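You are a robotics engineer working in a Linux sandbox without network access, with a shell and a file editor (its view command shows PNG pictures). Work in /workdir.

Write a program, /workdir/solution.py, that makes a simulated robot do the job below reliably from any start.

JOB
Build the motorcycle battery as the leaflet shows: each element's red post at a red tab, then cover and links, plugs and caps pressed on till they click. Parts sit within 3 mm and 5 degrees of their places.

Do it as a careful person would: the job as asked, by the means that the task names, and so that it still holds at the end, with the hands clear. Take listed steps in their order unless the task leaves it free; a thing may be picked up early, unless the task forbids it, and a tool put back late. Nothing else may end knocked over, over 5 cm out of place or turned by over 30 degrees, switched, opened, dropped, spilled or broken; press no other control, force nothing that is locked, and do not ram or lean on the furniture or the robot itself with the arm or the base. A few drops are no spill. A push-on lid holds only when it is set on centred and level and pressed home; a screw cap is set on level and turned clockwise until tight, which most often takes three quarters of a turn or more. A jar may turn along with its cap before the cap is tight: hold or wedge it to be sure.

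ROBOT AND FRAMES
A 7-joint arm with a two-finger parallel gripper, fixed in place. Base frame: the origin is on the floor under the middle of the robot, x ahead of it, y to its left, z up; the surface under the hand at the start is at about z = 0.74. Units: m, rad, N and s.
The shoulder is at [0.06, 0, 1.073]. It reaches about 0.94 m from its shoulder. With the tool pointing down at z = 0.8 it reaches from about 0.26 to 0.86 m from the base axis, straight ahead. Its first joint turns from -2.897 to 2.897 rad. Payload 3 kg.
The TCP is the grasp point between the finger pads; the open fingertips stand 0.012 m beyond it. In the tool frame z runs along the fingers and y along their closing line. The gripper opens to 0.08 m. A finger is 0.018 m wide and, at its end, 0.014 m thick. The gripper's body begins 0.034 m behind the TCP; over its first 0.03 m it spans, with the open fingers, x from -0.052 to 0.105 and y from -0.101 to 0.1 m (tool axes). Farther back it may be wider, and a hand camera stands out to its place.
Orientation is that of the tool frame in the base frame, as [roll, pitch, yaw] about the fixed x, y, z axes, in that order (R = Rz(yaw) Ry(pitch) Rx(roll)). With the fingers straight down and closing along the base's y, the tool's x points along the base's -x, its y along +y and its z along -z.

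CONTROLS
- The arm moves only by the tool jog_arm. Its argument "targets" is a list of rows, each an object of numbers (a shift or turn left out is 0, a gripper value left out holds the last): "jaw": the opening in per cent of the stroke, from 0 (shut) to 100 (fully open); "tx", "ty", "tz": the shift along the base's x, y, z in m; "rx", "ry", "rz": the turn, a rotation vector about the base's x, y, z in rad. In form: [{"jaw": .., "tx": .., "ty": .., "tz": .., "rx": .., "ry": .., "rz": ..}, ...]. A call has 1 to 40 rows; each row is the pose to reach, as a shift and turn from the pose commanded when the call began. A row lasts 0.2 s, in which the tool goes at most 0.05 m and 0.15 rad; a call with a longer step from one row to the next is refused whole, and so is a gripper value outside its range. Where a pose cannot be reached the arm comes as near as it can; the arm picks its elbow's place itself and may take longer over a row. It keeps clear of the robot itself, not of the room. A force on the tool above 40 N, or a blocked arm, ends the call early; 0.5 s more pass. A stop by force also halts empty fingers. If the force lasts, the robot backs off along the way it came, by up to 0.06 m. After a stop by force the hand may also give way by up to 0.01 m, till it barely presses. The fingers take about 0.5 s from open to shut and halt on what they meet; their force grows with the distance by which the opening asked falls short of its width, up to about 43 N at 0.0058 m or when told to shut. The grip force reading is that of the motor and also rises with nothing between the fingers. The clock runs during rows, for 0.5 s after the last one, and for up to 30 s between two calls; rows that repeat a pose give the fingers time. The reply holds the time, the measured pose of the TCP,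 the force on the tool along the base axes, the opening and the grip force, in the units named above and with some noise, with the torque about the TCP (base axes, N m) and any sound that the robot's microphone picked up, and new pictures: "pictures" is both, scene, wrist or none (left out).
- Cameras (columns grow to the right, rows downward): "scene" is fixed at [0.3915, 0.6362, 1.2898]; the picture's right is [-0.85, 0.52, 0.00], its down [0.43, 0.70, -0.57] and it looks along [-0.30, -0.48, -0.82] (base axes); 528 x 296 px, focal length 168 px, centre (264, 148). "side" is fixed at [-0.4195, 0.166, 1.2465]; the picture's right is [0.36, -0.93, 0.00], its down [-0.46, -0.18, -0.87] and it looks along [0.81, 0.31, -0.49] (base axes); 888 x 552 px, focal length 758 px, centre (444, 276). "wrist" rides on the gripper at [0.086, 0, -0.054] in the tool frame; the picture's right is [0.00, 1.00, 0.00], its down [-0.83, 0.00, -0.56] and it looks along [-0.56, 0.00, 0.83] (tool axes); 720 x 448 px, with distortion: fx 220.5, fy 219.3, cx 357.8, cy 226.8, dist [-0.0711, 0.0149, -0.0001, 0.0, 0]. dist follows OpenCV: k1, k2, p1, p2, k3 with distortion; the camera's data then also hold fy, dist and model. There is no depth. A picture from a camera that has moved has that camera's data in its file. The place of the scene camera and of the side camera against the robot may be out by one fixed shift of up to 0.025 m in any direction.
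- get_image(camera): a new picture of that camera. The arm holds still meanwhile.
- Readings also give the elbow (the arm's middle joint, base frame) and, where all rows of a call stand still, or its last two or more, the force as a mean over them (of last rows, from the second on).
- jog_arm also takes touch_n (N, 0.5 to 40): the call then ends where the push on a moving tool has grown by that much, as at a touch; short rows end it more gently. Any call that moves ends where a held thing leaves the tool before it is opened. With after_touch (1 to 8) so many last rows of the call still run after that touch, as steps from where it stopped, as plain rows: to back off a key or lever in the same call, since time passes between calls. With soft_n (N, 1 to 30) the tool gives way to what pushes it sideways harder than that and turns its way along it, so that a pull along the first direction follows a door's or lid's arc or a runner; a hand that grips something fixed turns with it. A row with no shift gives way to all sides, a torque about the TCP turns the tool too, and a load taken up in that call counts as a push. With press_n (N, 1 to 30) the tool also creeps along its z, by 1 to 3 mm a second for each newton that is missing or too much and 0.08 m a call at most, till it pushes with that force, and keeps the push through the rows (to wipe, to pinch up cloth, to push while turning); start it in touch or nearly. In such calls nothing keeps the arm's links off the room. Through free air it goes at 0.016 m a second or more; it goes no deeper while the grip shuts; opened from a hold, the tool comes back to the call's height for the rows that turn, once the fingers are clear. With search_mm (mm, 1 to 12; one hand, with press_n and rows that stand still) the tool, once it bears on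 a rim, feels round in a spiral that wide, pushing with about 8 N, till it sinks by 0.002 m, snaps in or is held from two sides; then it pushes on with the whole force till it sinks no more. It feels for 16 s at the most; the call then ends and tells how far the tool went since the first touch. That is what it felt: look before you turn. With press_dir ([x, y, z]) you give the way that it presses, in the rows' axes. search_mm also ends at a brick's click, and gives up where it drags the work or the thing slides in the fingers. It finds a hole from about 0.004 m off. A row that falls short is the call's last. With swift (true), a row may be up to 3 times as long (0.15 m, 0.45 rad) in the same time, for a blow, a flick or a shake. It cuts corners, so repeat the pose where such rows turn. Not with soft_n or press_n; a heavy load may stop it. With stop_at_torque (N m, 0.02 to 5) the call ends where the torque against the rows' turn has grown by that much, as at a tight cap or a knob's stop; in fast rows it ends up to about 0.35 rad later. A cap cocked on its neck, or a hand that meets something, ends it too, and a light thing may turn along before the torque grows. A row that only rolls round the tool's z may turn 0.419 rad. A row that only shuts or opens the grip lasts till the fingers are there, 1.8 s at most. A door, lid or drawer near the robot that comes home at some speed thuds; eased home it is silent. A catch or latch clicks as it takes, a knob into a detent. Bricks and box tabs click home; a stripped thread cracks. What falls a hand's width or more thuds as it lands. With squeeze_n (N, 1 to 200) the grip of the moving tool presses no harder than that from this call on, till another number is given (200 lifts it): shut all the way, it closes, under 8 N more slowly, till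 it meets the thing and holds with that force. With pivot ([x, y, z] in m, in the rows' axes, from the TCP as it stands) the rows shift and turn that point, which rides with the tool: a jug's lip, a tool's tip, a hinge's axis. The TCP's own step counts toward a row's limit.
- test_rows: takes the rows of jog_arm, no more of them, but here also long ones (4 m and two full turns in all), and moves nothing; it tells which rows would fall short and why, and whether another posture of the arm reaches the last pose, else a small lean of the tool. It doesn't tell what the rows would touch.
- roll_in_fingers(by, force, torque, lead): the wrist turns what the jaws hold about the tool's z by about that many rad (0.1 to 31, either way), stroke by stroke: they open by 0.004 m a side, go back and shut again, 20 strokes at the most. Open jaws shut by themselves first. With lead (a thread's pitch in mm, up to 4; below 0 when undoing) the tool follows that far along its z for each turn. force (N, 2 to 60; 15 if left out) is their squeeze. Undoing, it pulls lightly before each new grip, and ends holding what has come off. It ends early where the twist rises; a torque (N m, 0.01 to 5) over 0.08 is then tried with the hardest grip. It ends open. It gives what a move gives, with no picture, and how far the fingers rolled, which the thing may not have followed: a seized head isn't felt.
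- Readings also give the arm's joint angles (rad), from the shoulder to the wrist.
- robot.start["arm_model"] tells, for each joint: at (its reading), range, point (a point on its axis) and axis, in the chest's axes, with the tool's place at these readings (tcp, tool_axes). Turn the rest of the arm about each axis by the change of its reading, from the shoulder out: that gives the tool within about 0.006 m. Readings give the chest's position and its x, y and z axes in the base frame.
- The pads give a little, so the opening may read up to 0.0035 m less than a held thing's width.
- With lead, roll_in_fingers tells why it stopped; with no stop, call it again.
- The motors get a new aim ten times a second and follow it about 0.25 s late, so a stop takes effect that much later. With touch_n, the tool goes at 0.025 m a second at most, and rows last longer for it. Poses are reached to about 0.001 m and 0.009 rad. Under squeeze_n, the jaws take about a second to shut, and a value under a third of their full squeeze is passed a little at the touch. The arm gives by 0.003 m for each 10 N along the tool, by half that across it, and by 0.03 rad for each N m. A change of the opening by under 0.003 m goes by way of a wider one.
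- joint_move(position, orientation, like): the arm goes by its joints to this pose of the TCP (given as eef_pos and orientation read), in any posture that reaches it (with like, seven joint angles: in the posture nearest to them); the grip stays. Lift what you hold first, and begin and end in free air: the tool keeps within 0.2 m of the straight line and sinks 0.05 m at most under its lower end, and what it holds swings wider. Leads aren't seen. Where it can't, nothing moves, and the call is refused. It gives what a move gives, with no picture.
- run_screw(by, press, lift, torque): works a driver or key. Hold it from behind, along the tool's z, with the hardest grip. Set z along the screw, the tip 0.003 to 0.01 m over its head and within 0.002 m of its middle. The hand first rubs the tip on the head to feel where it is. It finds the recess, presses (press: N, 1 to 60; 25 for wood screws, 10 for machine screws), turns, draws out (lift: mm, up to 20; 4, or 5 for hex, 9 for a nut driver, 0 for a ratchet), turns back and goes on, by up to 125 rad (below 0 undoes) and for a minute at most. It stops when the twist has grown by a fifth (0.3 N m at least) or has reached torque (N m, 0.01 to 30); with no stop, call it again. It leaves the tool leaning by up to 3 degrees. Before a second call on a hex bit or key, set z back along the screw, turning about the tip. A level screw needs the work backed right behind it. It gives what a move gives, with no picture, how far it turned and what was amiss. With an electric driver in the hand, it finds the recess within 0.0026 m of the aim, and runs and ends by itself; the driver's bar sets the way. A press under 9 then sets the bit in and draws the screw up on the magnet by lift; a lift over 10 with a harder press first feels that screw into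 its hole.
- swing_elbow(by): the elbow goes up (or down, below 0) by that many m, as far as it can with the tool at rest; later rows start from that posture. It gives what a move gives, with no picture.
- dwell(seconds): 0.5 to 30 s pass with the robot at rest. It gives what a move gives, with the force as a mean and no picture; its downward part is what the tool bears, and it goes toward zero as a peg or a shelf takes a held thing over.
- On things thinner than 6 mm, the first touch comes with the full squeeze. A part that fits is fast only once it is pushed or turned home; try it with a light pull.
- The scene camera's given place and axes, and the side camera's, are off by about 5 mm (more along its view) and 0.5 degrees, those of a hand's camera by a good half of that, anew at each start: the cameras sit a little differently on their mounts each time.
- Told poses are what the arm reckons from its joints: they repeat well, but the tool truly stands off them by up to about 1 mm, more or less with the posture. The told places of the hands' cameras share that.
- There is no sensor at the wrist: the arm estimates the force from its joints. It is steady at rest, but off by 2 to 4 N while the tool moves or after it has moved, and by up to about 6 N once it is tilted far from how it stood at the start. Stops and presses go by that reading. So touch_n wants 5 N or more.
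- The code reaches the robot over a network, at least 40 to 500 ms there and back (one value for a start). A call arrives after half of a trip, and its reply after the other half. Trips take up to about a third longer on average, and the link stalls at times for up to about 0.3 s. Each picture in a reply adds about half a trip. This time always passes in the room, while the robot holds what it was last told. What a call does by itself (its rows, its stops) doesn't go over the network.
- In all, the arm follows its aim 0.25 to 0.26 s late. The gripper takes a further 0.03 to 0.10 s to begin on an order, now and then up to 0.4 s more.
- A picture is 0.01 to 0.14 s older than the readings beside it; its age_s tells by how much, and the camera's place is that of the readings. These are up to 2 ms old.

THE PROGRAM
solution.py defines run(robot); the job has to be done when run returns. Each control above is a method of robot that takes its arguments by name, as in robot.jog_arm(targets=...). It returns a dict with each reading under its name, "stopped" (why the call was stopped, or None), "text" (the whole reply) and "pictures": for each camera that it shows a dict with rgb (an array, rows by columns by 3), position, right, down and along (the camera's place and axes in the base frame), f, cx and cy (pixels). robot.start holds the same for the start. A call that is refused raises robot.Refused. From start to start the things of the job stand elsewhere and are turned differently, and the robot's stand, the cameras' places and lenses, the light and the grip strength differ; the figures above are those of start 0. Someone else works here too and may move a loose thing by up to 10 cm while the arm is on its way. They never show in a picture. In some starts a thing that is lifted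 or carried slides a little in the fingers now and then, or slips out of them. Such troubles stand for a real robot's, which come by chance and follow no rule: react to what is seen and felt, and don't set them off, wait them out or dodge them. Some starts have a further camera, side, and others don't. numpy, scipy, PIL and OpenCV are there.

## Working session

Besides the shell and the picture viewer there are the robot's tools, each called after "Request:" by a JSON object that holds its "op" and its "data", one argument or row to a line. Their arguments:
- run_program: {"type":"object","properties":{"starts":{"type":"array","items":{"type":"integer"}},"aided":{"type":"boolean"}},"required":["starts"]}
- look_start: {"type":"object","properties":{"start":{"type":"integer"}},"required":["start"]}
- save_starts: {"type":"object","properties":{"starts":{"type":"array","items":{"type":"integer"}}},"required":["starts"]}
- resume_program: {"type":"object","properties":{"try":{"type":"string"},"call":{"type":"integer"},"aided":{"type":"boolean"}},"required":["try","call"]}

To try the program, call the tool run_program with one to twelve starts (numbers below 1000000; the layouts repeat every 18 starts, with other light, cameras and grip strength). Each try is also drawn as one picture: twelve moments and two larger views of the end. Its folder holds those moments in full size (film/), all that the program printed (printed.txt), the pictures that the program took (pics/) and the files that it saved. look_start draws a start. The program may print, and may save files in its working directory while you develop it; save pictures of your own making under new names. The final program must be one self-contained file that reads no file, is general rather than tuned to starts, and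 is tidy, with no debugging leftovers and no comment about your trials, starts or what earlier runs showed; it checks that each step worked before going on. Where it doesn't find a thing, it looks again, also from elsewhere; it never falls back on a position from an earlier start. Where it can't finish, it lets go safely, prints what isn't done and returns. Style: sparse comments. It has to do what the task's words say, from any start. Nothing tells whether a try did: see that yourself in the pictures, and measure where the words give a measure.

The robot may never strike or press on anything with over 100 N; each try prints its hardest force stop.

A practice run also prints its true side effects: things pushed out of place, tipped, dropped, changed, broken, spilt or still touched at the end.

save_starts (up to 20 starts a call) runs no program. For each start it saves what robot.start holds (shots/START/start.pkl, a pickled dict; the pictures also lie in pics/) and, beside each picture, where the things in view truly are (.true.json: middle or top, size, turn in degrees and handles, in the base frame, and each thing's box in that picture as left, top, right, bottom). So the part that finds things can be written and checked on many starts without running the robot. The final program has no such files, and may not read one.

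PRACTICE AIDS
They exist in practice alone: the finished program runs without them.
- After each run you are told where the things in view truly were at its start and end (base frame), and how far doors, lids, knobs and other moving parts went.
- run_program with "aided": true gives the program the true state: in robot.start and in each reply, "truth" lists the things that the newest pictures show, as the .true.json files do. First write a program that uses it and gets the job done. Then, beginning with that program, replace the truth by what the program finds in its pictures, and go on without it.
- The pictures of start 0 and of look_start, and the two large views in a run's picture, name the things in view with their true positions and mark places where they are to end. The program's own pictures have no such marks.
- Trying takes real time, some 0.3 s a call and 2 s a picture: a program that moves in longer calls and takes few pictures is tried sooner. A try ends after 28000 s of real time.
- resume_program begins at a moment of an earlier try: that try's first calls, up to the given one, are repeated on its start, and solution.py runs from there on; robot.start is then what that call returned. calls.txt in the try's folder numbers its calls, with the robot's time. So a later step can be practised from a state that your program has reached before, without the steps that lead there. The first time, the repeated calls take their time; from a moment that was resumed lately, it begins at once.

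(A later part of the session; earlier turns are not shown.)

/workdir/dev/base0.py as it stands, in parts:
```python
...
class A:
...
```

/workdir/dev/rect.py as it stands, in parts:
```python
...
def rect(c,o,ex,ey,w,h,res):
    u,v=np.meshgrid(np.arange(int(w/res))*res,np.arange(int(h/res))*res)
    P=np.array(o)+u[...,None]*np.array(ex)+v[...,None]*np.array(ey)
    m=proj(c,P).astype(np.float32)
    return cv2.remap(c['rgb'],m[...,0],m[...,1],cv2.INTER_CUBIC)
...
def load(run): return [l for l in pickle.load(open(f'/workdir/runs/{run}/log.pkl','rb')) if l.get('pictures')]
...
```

View /workdir/pics/a.png

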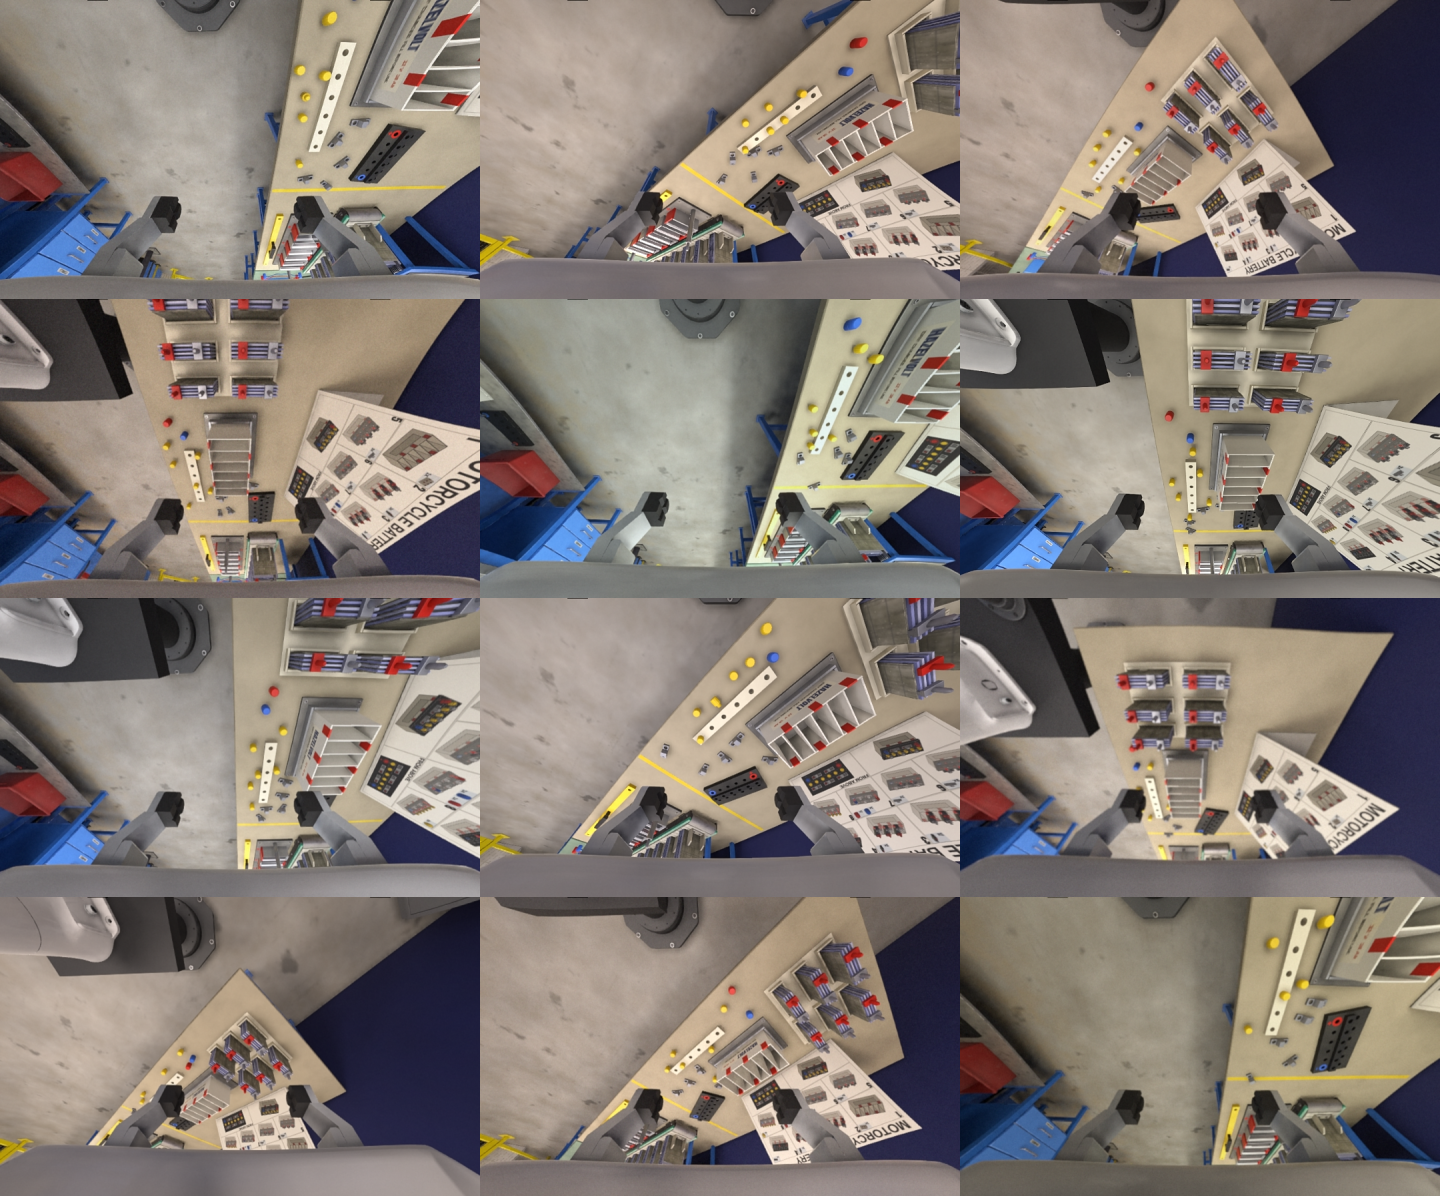

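```bash
cd /workdir; python3 -c "
import sys; sys.path.insert(0,'dev')
from rect import *
from scipy.spatial.transform import Rotation as Rot
np.set_printoptions(suppress=True,precision=2,linewidth=200)
st=pickle.load(open(f'shots/0/start.pkl','rb')); m=st['arm_model']
def fk(q):
    R=np.eye(3);t=np.zeros(3)
    for a,p,d in zip(m['axis'],m['point'],np.array(q)-m['at']):
        a=np.array(a)/np.linalg.norm(a);r=Rot.from_rotvec(a*d).as_matrix();t=t+R@(p-r@p);R=R@r
    return R@m['tcp']+t+st['chest position'],R@np.array(m['tool_axes']).T
s,c=np.sin(np.radians(34.2)),np.cos(np.radians(34.2))
M=np.array([[0,1,0],[-c,0,-s],[-s,0,c]]).T
for l in [st]+load('003_start0'):
    c=l['pictures']['wrist'];R=Rot.from_euler('xyz',l['orientation']).as_matrix()
    Rc=np.array([c['right'],c['down'],c['along']]).T
    Rt=Rc@M.T
    p,Rf=fk(l['joint angles'])
    print(l['orientation'],'off',1000*(c['position']-l['eef_pos']-Rt@[0.086,0,-0.0547]),'rot',1000*Rot.from_matrix(Rt@R.T).as_rotvec(),'fk',1000*(p-l['eef_pos']),1000*Rot.from_matrix(Rt@Rf.T).as_rotvec())
"
```

```text
[3.142, 0.0, 3.142] off [-0.91 -1.   -0.06] rot [ 1.03 -1.58 -0.81] fk [-0.26 -0.13 -0.21] [ 1.12 -1.77 -1.03]
[-3.139, 0.0, -1.573] off [-0.88 -1.19 -0.09] rot [0.14 0.18 0.04] fk [ 0.28 -0.42 -0.6 ] [ 2.77 -1.24 -0.8 ]
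[3.141, 0.298, -1.571] off [-0.67 -1.1  -0.14] rot [ 1.03 -2.19  0.17] fk [ 0.46 -0.44 -0.91] [ 1.87 -0.96 -0.33]
[3.14, 0.298, -1.571] off [-0.61 -0.99 -0.4 ] rot [ 1.45 -2.21  0.03] fk [-1.4   0.32  0.1 ] [ 0.86 -1.31 -4.01]
[-3.14, 0.304, -1.567] off [-0.76 -1.06  0.07] rot [ 0.15 -1.18 -0.92] fk [-1.13  0.32 -0.67] [ 1.67 -2.36 -2.46]
[3.14, 0.298, -1.569] off [-0.53 -1.11  0.03] rot [ 0.71 -0.2  -0.27] fk [ 0.98 -0.5   0.56] [-0.44 -0.1   1.7 ]
[3.14, 0.3, -1.578] off [-0.61 -1.15 -0.05] rot [ 1.01 -1.47 -0.34] fk [-0.08 -0.26 -0.72] [ 0.92 -2.01  0.59]
[3.138, 0.3, -1.571] off [-0.74 -1.15  0.07] rot [ 1.17 -2.01  0.15] fk [-0.74 -0.47 -0.81] [ 1.81 -1.31 -1.3 ]
[-3.14, 0.0, -1.567] off [-1.11 -1.15  0.08] rot [ 0.97 -1.18 -0.81] fk [ 0.44 -0.06  0.69] [-0.67 -0.41 -0.81]
[-3.14, 0.0, -1.567] off [-0.62 -1.1  -0.3 ] rot [ 0.03 -1.59 -0.39] fk [ 0.65 -0.01  0.08] [ 0.89 -0.48  0.26]
[-3.14, 0.0, -1.574] off [-0.81 -1.51  0.04] rot [ 1.58 -2.32 -1.18] fk [ 0.39 -0.33 -0.08] [ 1.24 -0.47 -0.82]
[3.138, 0.004, -3.14] off [-0.9  -1.3  -0.02] rot [ 1.23 -1.61 -0.  ] fk [ 0.29 -0.01 -0.14] [ 0.38 -0.87 -0.65]
[-3.138, -0.004, 3.138] off [-0.85 -1.12 -0.12] rot [ 1.28 -1.4   0.25] fk [-0.1   0.17  0.12] [ 0.63 -1.11 -0.86]
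[3.141, 0.005, -3.136] off [-0.87 -0.82  0.08] rot [-0.49 -2.91 -0.09] fk [-0.63 -0.03 -1.12] [ 2.79 -2.9  -1.33]
[-3.138, 0.0, -1.765] off [-0.74 -1.28 -0.07] rot [ 1.33 -0.79 -0.29] fk [ 0.61 -0.84 -0.11] [ 1.45 -0.93  0.41]
[-3.14, 0.003, -1.574] off [-0.94 -0.99  0.05] rot [ 0.99 -0.99 -0.49] fk [0.3  0.12 0.46] [ 0.4  -0.55  0.27]
[3.141, 0.0, -1.574] off [-0.45 -1.29  0.01] rot [ 0.14 -1.71 -0.1 ] fk [ 0.74 -1.09  0.16] [ 1.38 -1.3   1.61]
[3.14, 0.002, -1.565] off [-1.1  -0.9   0.28] rot [ 0.05 -1.79 -1.09] fk [-0.24 -0.15 -0.09] [ 1.35 -1.83  1.15]
[-3.141, 0.002, -1.574] off [-0.66 -1.16 -0.08] rot [ 0.58 -0.74 -1.13] fk [ 0.25 -0.17 -0.27] [ 0.52 -1.3  -0.72]
[-3.14, -0.002, -1.569] off [-0.51 -1.08  0.08] rot [ 0.56 -2.11 -0.42] fk [ 0.16 -0.19 -0.16] [ 1.38 -1.21 -0.11]
[3.138, -0.005, 0.002] off [-0.46 -0.97 -0.24] rot [ 0.18 -1.26 -0.99] fk [ 0.94  0.16 -0.2 ] [ 0.51 -1.17  0.91]
```

```bash
mkdir -p /workdir/src; cd /workdir; cat > src/a_geom.py <<'E'
import cv2
import numpy as np
from scipy import ndimage
from scipy.spatial.transform import Rotation

MM = 0.001
UP = np.array([0.0, 0.0, 1.0])


# ---------------------------------------------------------------- poses

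def pose(position=(0, 0, 0), rotvec=(0, 0, 0)):
    T = np.eye(4)
    T[:3, :3] = Rotation.from_rotvec(rotvec).as_matrix()
    T[:3, 3] = position
    return T


def shift(x=0.0, y=0.0, z=0.0):
    return pose((x, y, z))


def turn(axis, degrees):
    return pose(rotvec=np.radians(degrees) * np.eye(3)["xyz".index(axis)])


def inverse(T):
    return np.linalg.inv(T)


def carry(T, points):
    return np.asarray(points, float) @ T[:3, :3].T + T[:3, 3]


def rotvec(T):
    return Rotation.from_matrix(T[:3, :3]).as_rotvec()


def angle_between(A, B):
    return np.degrees(np.linalg.norm(rotvec(inverse(A) @ B)))


def distance(A, B):
    return np.linalg.norm(A[:3, 3] - B[:3, 3])


def yaw_of(T):
    return np.degrees(np.arctan2(T[1, 0], T[0, 0]))


def unit(v):
    v = np.asarray(v, float)
    return v / np.maximum(np.linalg.norm(v, axis=-1, keepdims=True), 1e-12)


def nudge(T, d):
    """T shifted by d[:3] and turned about its own origin by d[3:], both along the outer axes."""
    moved = pose(rotvec=d[3:]) @ T
    moved[:3, 3] = T[:3, 3] + d[:3]
    return moved


# ---------------------------------------------------------------- solid models (built in mm)

def rectangle(length, width, z, x=0.0, y=0.0):
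    return np.array([[x + sx * length / 2, y + sy * width / 2, z]
                     for sx, sy in ((-1, -1), (1, -1), (1, 1), (-1, 1))])


def circle(diameter, z, x=0.0, y=0.0, sides=24):
    a = np.arange(sides) * 2 * np.pi / sides
    return np.c_[x + diameter / 2 * np.cos(a), y + diameter / 2 * np.sin(a), np.full(sides, float(z))]


class Shape:
    """Convex solids, and the edges that a picture of them shows.

    A cue names the colour that an edge has on its inner side; edges without one aren't looked for.
    """

    def __init__(self, spacing=2.03):
        self.spacing = spacing
        self.solids, self.corners, self.rows, self.cues = [], [], [], []

    def edge(self, a, b, face, other, cue, crease):
        count = max(1, round(np.linalg.norm(b - a) / self.spacing))
        for t in (np.arange(count) + 0.5) / count:
            self.rows.append(np.r_[(a + t * (b - a)) * MM, unit(b - a), face, other, crease])
            self.cues.append(cue)

    def solid(self, low, high, cue=None, creases=False, rims=(True, True)):
        """The hull of two level polygons, one above the other."""
        nxt = np.roll(np.arange(len(low)), -1)
        sides = unit(np.cross(low[nxt] - low, high - low))
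        normals = np.vstack([sides, UP, -UP])
        on_face = np.vstack([low, high[0], low[0]])
        self.solids.append((normals, np.sum(normals * on_face, 1) * MM))
        self.corners.append(np.vstack([low, high]) * MM)
        for i, j in enumerate(nxt if cue else ()):
            self.edge(low[j], high[j], sides[i], sides[j], cue, False)
            if rims[0]:
                self.edge(low[j], low[i], -UP, sides[i], cue, False)
            if rims[1]:
                self.edge(high[i], high[j], UP, sides[i], cue, creases)
        return self

    def box(self, length, width, z0, z1, x=0.0, y=0.0, **options):
        return self.solid(rectangle(length, width, z0, x, y), rectangle(length, width, z1, x, y), **options)

    def cone(self, d0, d1, z0, z1, x=0.0, y=0.0, **options):
        return self.solid(circle(d0, z0, x, y), circle(d1, z1, x, y), **options)

    def outline(self, points, cue, normal=UP):
        """A mark on a face; the cue lies to the left of the points' way round."""
        for a, b in zip(points, np.roll(points, -1, 0)):
            self.edge(a, b, normal, 0 * UP, cue, False)
        return self

    def done(self):
        rows = np.array(self.rows).reshape(-1, 13)
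        self.points, self.along, self.face, self.other = (rows[:, i:i + 3] for i in (0, 3, 6, 9))
        self.crease, self.cues = rows[:, 12] > 0, np.array(self.cues)
        self.hull = np.vstack(self.corners)
        self.middle = (self.hull.min(0) + self.hull.max(0)) / 2
        self.radius = np.linalg.norm(self.hull - self.middle, axis=1).max()
        return self

    def hides(self, eye, points, margin=-0.2 * MM):
        """Which sight lines from the eye to the points (own axes) pass through the shape."""
        hidden = np.zeros(len(points), bool)
        rays = points - eye
        t = np.clip(rays @ (self.middle - eye) / np.sum(rays * rays, 1), 0, 1)
        near = np.flatnonzero(np.linalg.norm(eye + t[:, None] * rays - self.middle, axis=1) < self.radius + abs(margin))
        for normals, offsets in self.solids if len(near) else ():
            rate = rays[near] @ normals.T
            t = (offsets + margin - normals @ eye) / np.where(np.abs(rate) < 1e-12, 1e-12, rate)
            enter = np.where(rate <= -1e-12, t, 0).max(1)
            leave = np.where(rate > -1e-12, t, 1).min(1)
            hidden[near] |= enter < np.minimum(leave, 1)
        return hidden

    def clearance(self, points):
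        """About how far each point (own axes) is outside the shape."""
        return np.min([(points @ normals.T - offsets).max(1) for normals, offsets in self.solids], 0)
E
cat > src/c_vision.py <<'E'


# ---------------------------------------------------------------- pictures

class View:
    """A picture with its lens and the pose of its camera (mount, seen from carrier)."""

    def __init__(self, picture, carrier, mount, width=None):
        self.rgb = picture["rgb"].astype(np.float32)
        self.focal = np.array([picture["f"], picture.get("fy", picture["f"])])
        self.centre = np.array([picture["cx"], picture["cy"]]) + PIXEL_ORIGIN
        self.dist = np.asarray(picture.get("dist", np.zeros(5)), float)
        self.size = np.array(self.rgb.shape[1::-1])
        self.carrier, self.mount, self.width = carrier, mount, width
        self.gain = np.ones(3, np.float32)

    @property
    def camera(self):
        return self.carrier @ self.mount

    def bend(self, xy):
        k1, k2, p1, p2, k3 = self.dist
        x, y = xy[..., 0], xy[..., 1]
        r2 = np.minimum(x * x + y * y, 9.0)
        radial = 1 + r2 * (k1 + r2 * (k2 + r2 * k3))
        return np.stack([x * radial + 2 * p1 * x * y + p2 * (r2 + 2 * x * x),
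                         y * radial + p1 * (r2 + 2 * y * y) + 2 * p2 * x * y], -1)

    def project(self, points, camera=None):
        q = carry(inverse(self.camera if camera is None else camera), points)
        return self.bend(q[..., :2] / np.maximum(q[..., 2:], 1e-3)) * self.focal + self.centre

    def rays(self, pixels):
        bent = (np.asarray(pixels, float) - self.centre) / self.focal
        xy = bent.copy()
        for _ in range(12):
            xy += bent - self.bend(xy)
        return unit(np.concatenate([xy, np.ones_like(xy[..., :1])], -1) @ self.camera[:3, :3].T)

    def on_level(self, pixels, z):
        eye, rays = self.camera[:3, 3], self.rays(pixels)
        return eye + rays * (z - eye[2]) / np.minimum(rays[..., 2:], -1e-3)

    def inside(self, pixels, border=3):
        return np.all((pixels >= border) & (pixels <= self.size - 1 - border), -1)

    def sample(self, pixels):
        grid = np.asarray(pixels, np.float32)
        return cv2.remap(self.rgb, grid[..., 0], grid[..., 1], cv2.INTER_CUBIC, borderMode=cv2.BORDER_REPLICATE)

    def hidden(self, points, blockers, margin=0.7 * MM):
        hidden = ~self.inside(self.project(points))
        if self.width is not None:
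            blockers = [*blockers, (hand_shape(self.width), self.carrier)]
        for shape, T in blockers:
            back = inverse(T)
            hidden |= shape.hides(carry(back, self.camera[:3, 3]), carry(back, points), margin)
        return hidden


def cue_level(cue, rgb):
    """How much of the cue a colour has, in steps of about one clear edge."""
    r, g, b = np.moveaxis(np.maximum(rgb, 0), -1, 0)
    total = r + g + b + 30
    if cue in ("light", "dark"):
        return np.log(total) * (10 if cue == "light" else -10)
    if cue == "red":
        return (r - g) / total * 8
    if cue == "blue":
        return (b - r) / total * 8
    if cue == "yellow":
        return (g - b) / total * 12
    return (b - r) / total * 25


def find_edges(view, shape, T, reach, blockers=()):
    """The shape's edge points that the view should show, and where it does show them."""
    eye = carry(inverse(T), view.camera[:3, 3])
    sight = unit(eye - shape.points)
    front, second = np.sum(shape.face * sight, 1), np.sum(shape.other * sight, 1)
    marks = ~shape.other.any(1)
    contour = np.where(marks, front > 0.2, front * second < 0)
    crease = shape.crease & (front > 0.15) & (second > 0.15)
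    index = np.flatnonzero(contour | crease)
    index = index[~shape.hides(eye, shape.points[index])]
    index = index[~view.hidden(carry(T, shape.points[index]), blockers)]
    inward = np.where((front[index] > 0)[:, None], np.cross(shape.face[index], shape.along[index]),
                      np.cross(shape.along[index], shape.other[index]))
    # A contour that has more of the same shape right behind it doesn't show by colour.
    beyond = shape.points[index] - 0.3 * sight[index]
    outward = unit(np.cross(shape.along[index], sight[index]))
    outward *= -np.sign(np.sum(outward * inward, 1))[:, None]
    backed = shape.hides(eye + 1.0 * MM * outward.mean(0) * 0, beyond + 4 * MM * outward, 0) if len(index) else marks[index]
    keep = marks[index] | shape.crease[index] & (front[index] > 0.15) | ~backed
    index, inward, backed = index[keep], inward[keep], backed[keep]
    cues = np.where(crease[index] | backed & ~marks[index], "light", shape.cues[index])
    points = shape.points[index]
    if not len(points):
        return points, np.zeros((0, 2)), np.zeros((0, 2)), np.zeros(0)
    pixels = view.project(carry(T, points))
    tangent = unit(view.project(carry(T, points + 1e-4 * shape.along[index])) - pixels)
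    normal = tangent[:, ::-1] * [1, -1]
    normal *= -np.sign(np.sum(normal * (view.project(carry(T, points + 1e-4 * inward)) - pixels), 1))[:, None]
    steps = np.arange(-reach - 2, reach + 2.01, 0.5)
    line = pixels[:, None] + steps[:, None] * normal[:, None]
    profile = sum(view.sample(line + k * tangent[:, None]) for k in (-0.8, 0, 0.8)) / 3 * view.gain
    slope = np.linalg.norm(profile[:, 2:] - profile[:, :-2], axis=2)
    contrast = np.zeros((len(points), len(steps) - 8))
    for cue in set(cues):
        level = cue_level(cue, profile[cues == cue])
        contrast[cues == cue] = np.minimum(level[:, 1:-7] - level[:, 7:-1], 2.5 * (level[:, 3:-5] - level[:, 5:-3]))
    before, here, after = slope[:, 2:-4], slope[:, 3:-3], slope[:, 4:-2]
    strength = np.clip(contrast, 0, 1) * np.clip(here / 10, 0, 1) * ((here >= before) & (here > after))
    merit = strength * (1 + 0.15 * np.log1p(np.maximum(contrast, 0))) * np.exp(-0.5 * (steps[4:-4] / reach) ** 2)
    best = np.arange(len(points)), merit.argmax(1)
    fine = 0.25 * (after - before)[best] / np.maximum((2 * here - before - after)[best], 1e-6)
    offset = steps[4:-4][best[1]] + np.clip(fine, -0.3, 0.3)
    return points, pixels + offset[:, None] * normal, normal, strength[best]


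def adjust(state, move, scene, prior, reaches=(5, 3, 2, 1.5, 1.5)):
    """Fit a state to the edges in pictures.

    scene(state) lists (view, camera, shape, pose, blockers); move(state, d) changes the state by a vector whose
    entries are thought to be within about prior. Gives the state and the share of edge points that were met.
    """
    prior = np.asarray(prior, float)
    total = np.zeros(len(prior))
    for reach in reaches:
        found = []
        for view, camera, shape, T, blockers in scene(move(state, total)):
            view.mount = inverse(view.carrier) @ camera
            found.append(find_edges(view, shape, T, reach, blockers))
        strength = np.concatenate([f[3] for f in found])

        def misses(d):
            return np.concatenate([np.sum((view.project(carry(T, f[0]), camera) - f[1]) * f[2], 1)
                                   for (view, camera, _, T, _), f in zip(scene(move(state, d)), found)])

        miss = misses(total)
        slopes = np.array([misses(total + 1e-3 * step) - miss for step in np.diag(prior)]).T * 1e3
        for scale in (0.7, 0.4, 0.25, 0.25):
            weight = strength / (1 + (miss / (scale * reach)) ** 2) ** 2 / EDGE_NOISE ** 2
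            normal = slopes.T @ (slopes * weight[:, None]) + np.eye(len(prior))
            step = -np.linalg.solve(normal, slopes.T @ (weight * miss) + total / prior)
            total, miss = total + step * prior, miss + slopes @ step
    support = np.sum(np.minimum(1, 2 * strength) * (np.abs(miss) < 0.8))
    return move(state, total), support / max(len(miss), 1), len(miss)


PIXEL_ORIGIN = -0.5
EDGE_NOISE = 0.7
E
cat > dev/dv.py <<'E'
import sys,pickle,glob,os
import numpy as np, cv2
np.set_printoptions(suppress=True,precision=2,linewidth=200)
def sv(n,im): cv2.imwrite('/workdir/pics/'+n+'.png',np.ascontiguousarray(np.clip(im,0,255).astype(np.uint8)[...,::-1]))
def load(run):
    d=sorted(glob.glob(f'/workdir/runs/{run}*'))[0]
    return [l for l in pickle.load(open(d+'/log.pkl','rb')) if l.get('pictures')]
def src(g,*names):
    for n in names: exec(compile(open(glob.glob(f'/workdir/src/{n}*.py')[0]).read(),n,'exec'),g)
def tile(ims,cols):
    h=max(i.shape[0] for i in ims);w=max(i.shape[1] for i in ims)
    ims=[np.pad(i,((0,h-i.shape[0]),(0,w-i.shape[1]),(0,0))) for i in ims]
    while len(ims)%cols: ims.append(np.zeros_like(ims[0]))
    return np.vstack([np.hstack(ims[i:i+cols]) for i in range(0,len(ims),cols)])
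def overlay(g,view,items,size=480,pad=12,box=None,reach=1.5,gamma=1):
    F=[(g['find_edges'](view,s,T,reach,b),T) for s,T,b in items]
    px=np.vstack([view.project(g['carry'](T,f[0])) for f,T in F]); st=np.concatenate([f[3] for f,T in F]); got=np.vstack([f[1] for f,T in F])
    if box is None:
        if not len(px): return np.zeros((size,size,3),np.uint8)
        lo=np.maximum(px.min(0)-pad,0).astype(int);hi=np.minimum(px.max(0)+pad,view.size).astype(int)
    else: lo,hi=np.array(box[:2]),np.array(box[2:])
    k=size/max(hi-lo)
    im=cv2.resize(255*(view.rgb[lo[1]:hi[1],lo[0]:hi[0]]/255)**gamma,None,fx=k,fy=k,interpolation=cv2.INTER_CUBIC).clip(0,255).astype(np.uint8)
    for p,s,q in zip(px,st,got):
        ok=s>0.3 and np.linalg.norm(p-q)<0.8
        cv2.circle(im,tuple((((p-lo+.5)*k-.5)*16).astype(int).tolist()),16,(0,255,0) if ok else (255,0,255),-1,cv2.LINE_AA,4)
    return im
E
python3 - <<'E'
import sys; sys.path.insert(0,'dev')
from dv import *
# hand outline from the side cameras
for s in (13,):
    st=pickle.load(open(f'shots/{s}/start.pkl','rb'))
import rect
ims=[]
for s,plane in ((13,'x'),(1,'x'),(6,'y'),(15,'y')):
    st=pickle.load(open(f'shots/{s}/start.pkl','rb')); p=np.array(st['eef_pos']); c=st['pictures']['side']
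    ex=np.array([1,0,0.]) if plane=='x' else np.array([0,1.,0])
    im=rect.rect(c,p-0.13*ex+[0,0,0.16],ex,[0,0,-1],0.26,0.2,0.0005)
    for i in range(0,520,20): im[-8:,i]=(255,255,0)
    for i in range(0,400,20): im[i,:8]=(255,255,0)
    cv2.drawMarker(im,(260,320),(0,255,0))
    ims.append(im); print(s,c['position']-p)
sv('a',tile(ims,2))
E
```

```text
13 [-0.08 -0.69  0.22]
1 [ 0.17 -1.47  0.12]
6 [0.74 0.09 0.2 ]
15 [-0.46 -0.02  0.08]
```

View /workdir/pics/a.png

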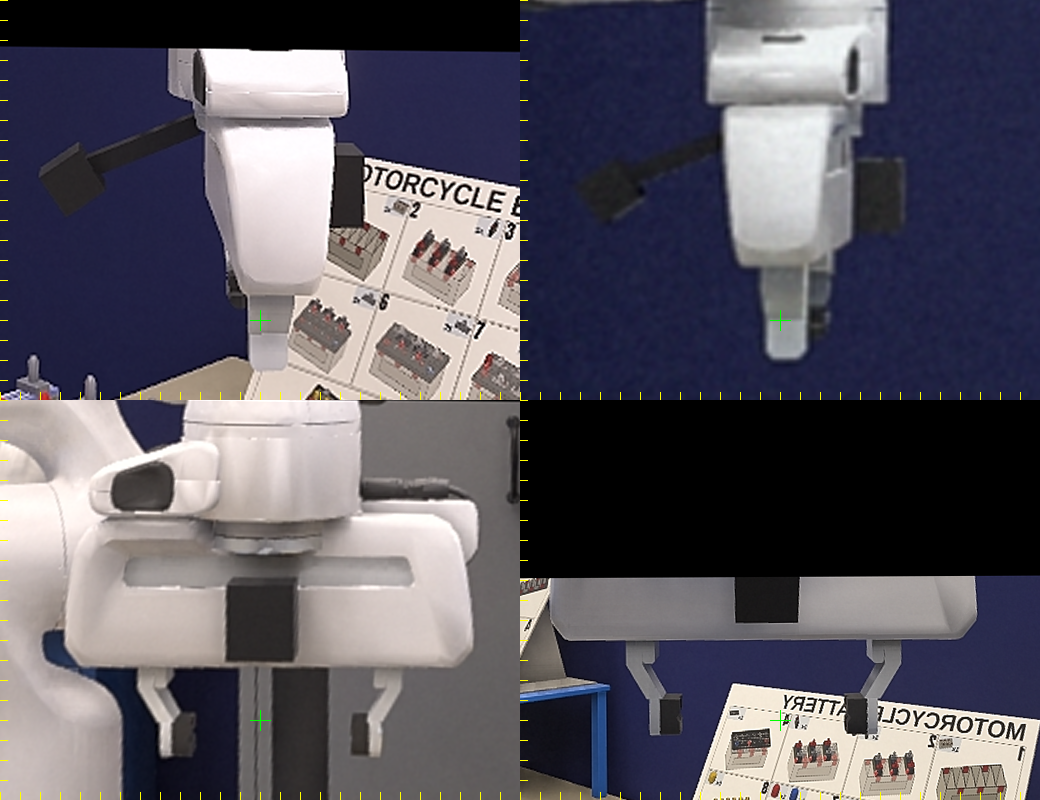

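```bash
cd /workdir; cat > dev/measure.py <<'E'
import sys; sys.path.insert(0,'dev')
from dv import *
G=globals(); src(G,'a_','c_')
from functools import lru_cache
@lru_cache(None)
def _hand(w):
    s=Shape(); h=w/2
    s.box(44,204,-70,-34)
    for k in (-1,1):
        s.box(19,15,-9,12.5,y=k*(h+7))
        s.solid(rectangle(22,16,-22,y=k*(h+19)),rectangle(20,12,-8,y=k*(h+9)))
        s.box(22,27,-35,-22,y=k*(h+14))
    return s.done()
def hand_shape(w): return _hand(round(w*1000))
def tool(l):
    T=np.eye(4);T[:3,:3]=Rotation.from_euler('xyz',l['orientation']).as_matrix();T[:3,3]=l['eef_pos'];return T
def case(L,W,wall,pitch,div,tabw,tabd):
    s=Shape(4.03)
    s.box(L,W,-100,0)
    s.outline(rectangle(L,W,0),'light')
    for i in range(6):
        x0=(i-3)*pitch+div/2 if i else -L/2+wall; x1=(i-2)*pitch-div/2 if i<5 else L/2-wall
        s.outline(rectangle(x1-x0,W-2*wall,0,(x0+x1)/2),'dark')
    return s.done()
def element(py,sl,sw,z0,z1,d,z2,d2,z3):
    s=Shape()
    s.box(28,93,0,80)
    for y,c in ((-py,'red'),(py,None)):
        s.box(sl,sw,z0,z1,y=y,cue=c,creases=False)
        s.cone(d,d,z1,z2,y=y,cue=c,rims=(0,0)); s.cone(d,d2,z2,z3,y=y,cue=c,rims=(0,1))
    s.outline(rectangle(sl,sw,z1,y=py),'light')
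    return s.done()
def cover(L,W,t,rl,rw,rh,pitch,py,ring,hole,vent):
    s=Shape(3.03)
    s.box(L,W,0,t,cue='dark'); s.box(rl,rw,t,rh,cue='dark',creases=True)
    s.outline(circle(ring,t,-2.5*pitch,-py),'red'); s.outline(circle(ring,t,2.5*pitch,-py),'blue')
    for i in range(6):
        for y in (-py,py): s.outline(circle(hole,t,(i-2.5)*pitch,y),'dark')
        s.outline(circle(vent,rh,(i-2.5)*pitch,0),'dark')
    return s.done()
def link(L,W,t,k0,k1,h,p,d):
    s=Shape(1.53)
    s.box(L,W,0,t,cue='grey',creases=True); s.solid(rectangle(k0,W,t),rectangle(k1,W,h),cue='grey',creases=True,rims=(0,1))
    for x in (-p,p): s.outline(circle(d,t,x),'dark')
    return s.done()
def plug(d,ds,z0,z1,d2,h,z00):
    s=Shape(1.53)
    s.cone(ds,ds,0,z0,cue='yellow',rims=(1,0)); s.cone(d,d,z0,z1,cue='yellow',rims=(1,1)); s.cone(d,d2,z1,h,cue='yellow',rims=(0,1))
    return s.done()
def cap(d,z1,d2,h,c):
    s=Shape(1.53)
    s.cone(d,d,0,z1,cue=c); s.cone(d,d2,z1,h,cue=c,rims=(0,1))
    return s.done()
L=load('003')
s,c=np.sin(np.radians(34.2)),np.cos(np.radians(34.2))
M0=np.eye(4);M0[:3,:3]=np.array([[0,1,0],[-c,0,-s],[-s,0,c]]).T;M0[:3,3]=[.086,0,-.0547]
V=[View(l['pictures']['wrist'],tool(l),M0,l['width']) for l in L]
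def P(x,y,z,a): return shift(x*MM,y*MM,z*MM)@turn('z',a)
E
cat > /tmp/m1.py <<'E'
exec(open('dev/measure.py').read())
el=element(28,26,14,83,89,8,107,3,113)
def scene(x):
    M=nudge(M0,x[:6]*MM); out=[]
    for i in (0,7,9,10,11,18,19):
        for ex,ey in ((130,440),(60,440),(130,570)):
            if i in (0,7,18,19,1,2): out.append((V[i],V[i].carrier@M,el,P(ex,ey,745,0),[]))
    for i in (12,14,15):
        for a in ((496,442,105),(549,481,80),(592,464,-92),(689,485,-155)):
            out.append((V[i],V[i].carrier@M,lk,P(a[0],a[1],740,a[2]),[]))
    return out
lk=link(50,17,7,17,14,23,16.5,12)
x,sup,n=adjust(np.zeros(6),lambda s,d:s+d,scene,[4]*3+[10]*3,reaches=(8,8,6,5,3,2,2)); print(x,sup,n)
cs=case(200,100,2,33,2,14,14)
ims=[overlay(G,V[i],[(cs,P(330,515,840,0),[])],560) for i in (7,9,10,11)]
ims+=[overlay(G,V[i],[(el,P(130,440,745,0),[])],360) for i in (18,19)]
sv('a',tile(ims,2))
E
python3 /tmp/m1.py
```

```text
[-1.49  1.88  4.97  0.31  2.62  2.73] 0.5043262023142572 2601
```

View /workdir/pics/a.png

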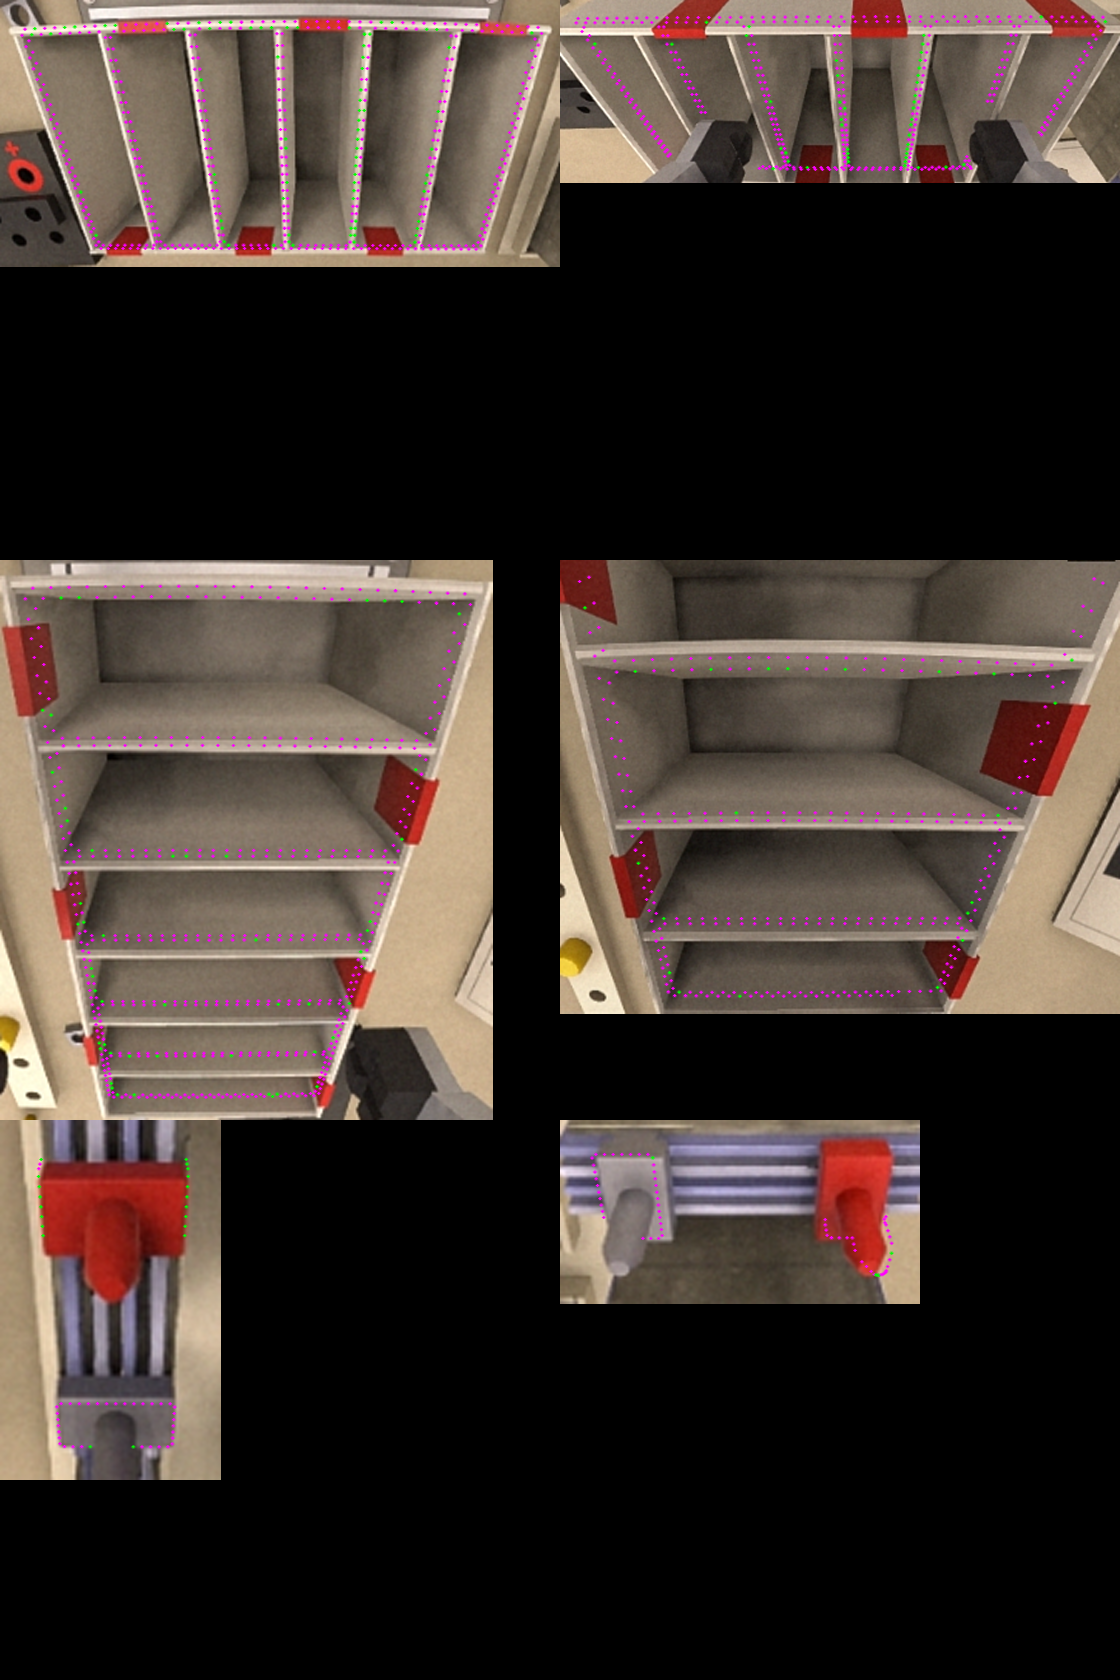

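```bash
cd /workdir; python3 - <<'E'
import re
p='src/a_geom.py'; s=open(p).read()
s=s.replace("self.solids.append((normals, np.sum(normals * on_face, 1) * MM))","self.solids.append((normals, np.sum(normals * on_face, 1) * MM, cue))")
s=s.replace("def hides(self, eye, points, margin=-0.2 * MM):","def hides(self, eye, points, margin=-0.2 * MM, only=None):")
s=s.replace("""        for normals, offsets in self.solids if len(near) else ():
""","""        for normals, offsets, cue in self.solids:
            if not len(near) or only not in (None, cue):
                continue
""")
s=s.replace("for normals, offsets in self.solids], 0)","for normals, offsets, _ in self.solids], 0)")
open(p,'w').write(s)
p='src/c_vision.py'; s=open(p).read()
a=s.index("    beyond = shape.points"); b=s.index("    points = shape.points[index]\n")
s=s[:a]+'''    outward = unit(np.cross(shape.along[index], sight[index]))
    outward *= -np.sign(np.sum(outward * inward, 1))[:, None]
    beyond = eye + 3 * (shape.points[index] + 0.8 * MM * outward - eye)
    backed = np.zeros(len(index), bool)
    for cue in set(shape.cues[index]):
        same = (shape.cues[index] == cue) & ~marks[index]
        backed[same] = shape.hides(eye, beyond[same], 0, cue)
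    keep = ~backed | crease[index]
    index, inward = index[keep], inward[keep]
    cues = np.where(crease[index], "light", shape.cues[index])
'''+s[b:]
open(p,'w').write(s)
E
cat > /tmp/m1.py <<'E'
exec(open('dev/measure.py').read())
D=dict(mount=[-1.5,1.9,3,0,0,0],casep=[330,515,843,0],case=[204,104,2.2,33,2,14,14],el=[28,26,14,83,89,8,107,3,113],lk=[50,17,7,17,14,23,16.5,12],
 lp=[496,442,105,549,481,80,592,464,-92,689,485,-155],cp=[659,590,4],cov=[209,109,14,190,20,26,33,28,22,10,11],
 pl=[19,11,8,25,17,27,0],pp=[363,334,423,316,228,371],cap=[19,26,16,28],capp=[308,314,133,342])
PR=dict(mount=[4,4,4,10,10,10],casep=[4,4,4,1],case=[4,4,1,.5,1,1,1],el=[1,1,1,2,2,1,2,1,.3],lk=[.3,.3,2,2,2,.3,.5,1],lp=[.4,.4,.4]*4,cp=[.4,.4,.4],cov=[.4,.4,3,4,3,.4,.5,2,2,2,2],
 pl=[.4,2,2,2,2,.4,1],pp=[.4]*6,cap=[2,3,2,3],capp=[3]*4)
def unpack(x):
    o={};i=0
    for k,v in D.items(): o[k]=x[i:i+len(v)];i+=len(v)
    return o
@lru_cache(40)
def mk(f,a): return f(*a)
def scene(x):
    o=unpack(x);M=nudge(M0,o['mount']*MM); out=[]
    add=lambda i,s,T,b=[]: out.append((V[i],V[i].carrier@M,s,T,b))
    t=lambda k:tuple(o[k])
    cs=mk(case,t('case'));CT=P(*o['casep'])
    for i in (0,1,2,3,5,7,8,9,10,11,18): add(i,cs,CT)
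    for i in (7,18,19,1):
        for ex,ey in ((130,440),(60,440),(130,570)):
            add(i,mk(element,t('el')),P(ex,ey,745,0))
    for i in (12,14,15):
        for a in o['lp'].reshape(-1,3): add(i,mk(link,t('lk')),P(a[0],a[1],740,a[2]))
    for i in (12,13,14): add(i,mk(cover,t('cov')),P(o['cp'][0],o['cp'][1],740,o['cp'][2]))
    for i in (16,17,18,19,10):
        for a in o['pp'].reshape(-1,2): add(i,mk(plug,t('pl')),P(a[0],a[1],740,0),[(cs,CT)])
        for a,c in zip(o['capp'].reshape(-1,2),('blue','red')): add(i,mk(cap,t('cap')+(c,)),P(a[0],a[1],740,0),[(cs,CT)])
    return out
x0=np.concatenate(list(D.values()));pr=np.concatenate(list(PR.values()))
x,sup,n=adjust(x0,lambda s,d:s+d,scene,pr,reaches=(6,6,4,3,2,1.5,1.5,1)); print(sup,n)
for k,v in unpack(x).items(): print(k,v)
pickle.dump(x,open('/tmp/x.pkl','wb'))
S=scene(x)
def show(i,j,size=400,**k):
    it=[(s,T,b) for v,c,s,T,b in S if v is V[i]]
    return overlay(G,V[i],[it[j]],size,**k)
sv('a',tile([show(10,0),show(11,0),show(18,1),show(19,0),show(14,2),show(14,0),show(12,4,gamma=.5),show(13,0,gamma=.5),show(17,0),show(17,1),show(17,3),show(17,4)],4))
E
time python3 /tmp/m1.py
```

```text
0.526683227583835 10019
mount [-2.36  1.43  4.54 -2.79  9.19  0.7 ]
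casep [330.54 512.66 844.57   0.05]
case [204.  104.    2.2  33.    2.   14.   14. ]
el [ 28.  26.  14.  83.  89.   8. 107.   3. 113.]
lk [50.  17.   7.  17.  14.  23.  16.5 12. ]
lp [ 495.19  442.22  104.97  549.07  481.04   80.23  592.12  464.14  -92.28  688.58  485.16 -155.08]
cp [658.69 589.59   4.01]
cov [209. 109.  14. 190.  20.  26.  33.  28.  22.  10.  11.]
pl [19. 11.  8. 25. 17. 27.  0.]
pp [362.94 334.23 423.25 316.32 227.87 371.43]
cap [19. 26. 16. 28.]
capp [307.36 318.04 131.55 344.5 ]
real	0m9.524s
user	0m10.397s
sys	0m0.180s
```

View /workdir/pics/a.png

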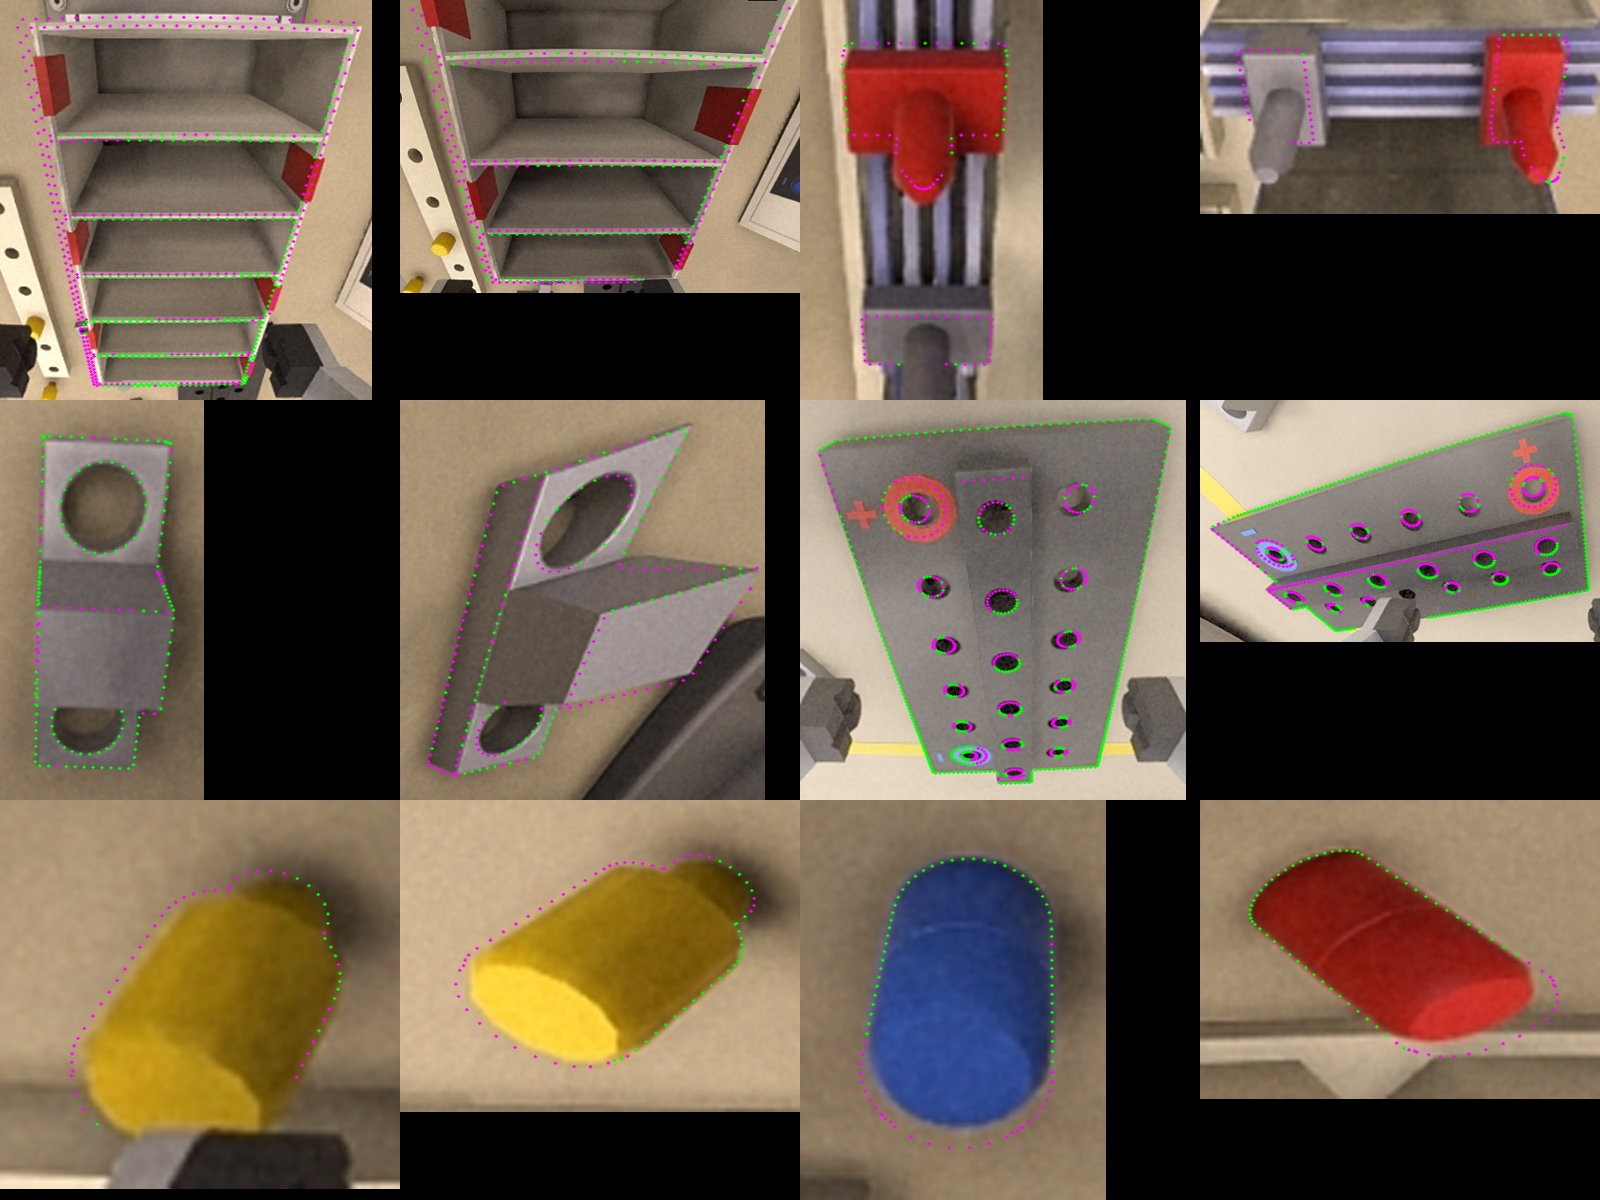

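```bash
cd /workdir; python3 - <<'E'
p='src/c_vision.py'; s=open(p).read()
s=s.replace("        return points, np.zeros((0, 2))","        return index, np.zeros((0, 2))")
s=s.replace("    return points, pixels + offset","    return index, pixels + offset")
s=s.replace("""view.project(carry(T, f[0]), camera) - f[1]) * f[2], 1)
                                   for (view, camera, _, T, _), f in""","""view.project(carry(T, shape.points[f[0]]), camera) - f[1]) * f[2], 1)
                                   for (view, camera, shape, T, _), f in""")
open(p,'w').write(s)
p='dev/dv.py'; s=open(p).read()
s=s.replace("F=[(g['find_edges'](view,s,T,reach,b),T) for s,T,b in items]","F=[(g['find_edges'](view,s,T,reach,b),T,s) for s,T,b in items]; F=[((s.points[f[0]],)+f[1:],T) for f,T,s in F]")
open(p,'w').write(s)
E
sed -i 's/casep=\[330,515,843,0\],case=\[204,104,2.2/casep=[330.5,515,844,0],case=[202,102,2.2/; s/el=\[28,26,14,83,89,8,107,3,113\]/el=[27,26,16,83,89,8,107,3,113]/; s/pl=\[19,11,8,25,17,27,0\]/pl=[18,10,8,25,16,27,0]/; s/cap=\[19,26,16,28\]/cap=[19,23,16,25]/; s/cov=\[209,109,14,190,20,26,33,28,22,10,11\]/cov=[209,109,14,190,20,26,33,27,24,11,11]/' /tmp/m1.py; time python3 /tmp/m1.py
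```

```text
0.829092636878759 9859
mount [-1.76  1.64  4.47 -1.69  4.2   1.87]
casep [329.93 515.01 844.6   -0.03]
case [201.01 101.1    3.09  33.02   3.16  14.    14.  ]
el [ 26.03  25.77  15.64  83.47  90.66   8.54 107.42   4.1  113.11]
lk [49.58 16.81  7.59 20.15 13.16 22.94 16.48 11.52]
lp [ 495.57  441.92  105.25  549.06  481.11   80.25  592.02  463.99  -92.38  688.44  484.97 -154.86]
cp [658.83 589.46   3.97]
cov [209.07 108.88  15.06 195.86  22.12  25.85  33.03  25.98  24.76  11.76  11.92]
pl [18.28  8.82  8.68 24.86 15.85 26.93  0.  ]
pp [362.59 334.37 423.16 316.13 227.91 371.39]
cap [19.03 22.66 14.91 25.89]
capp [307.44 318.02 131.3  344.77]
real	0m10.195s
user	0m11.059s
sys	0m0.204s
```

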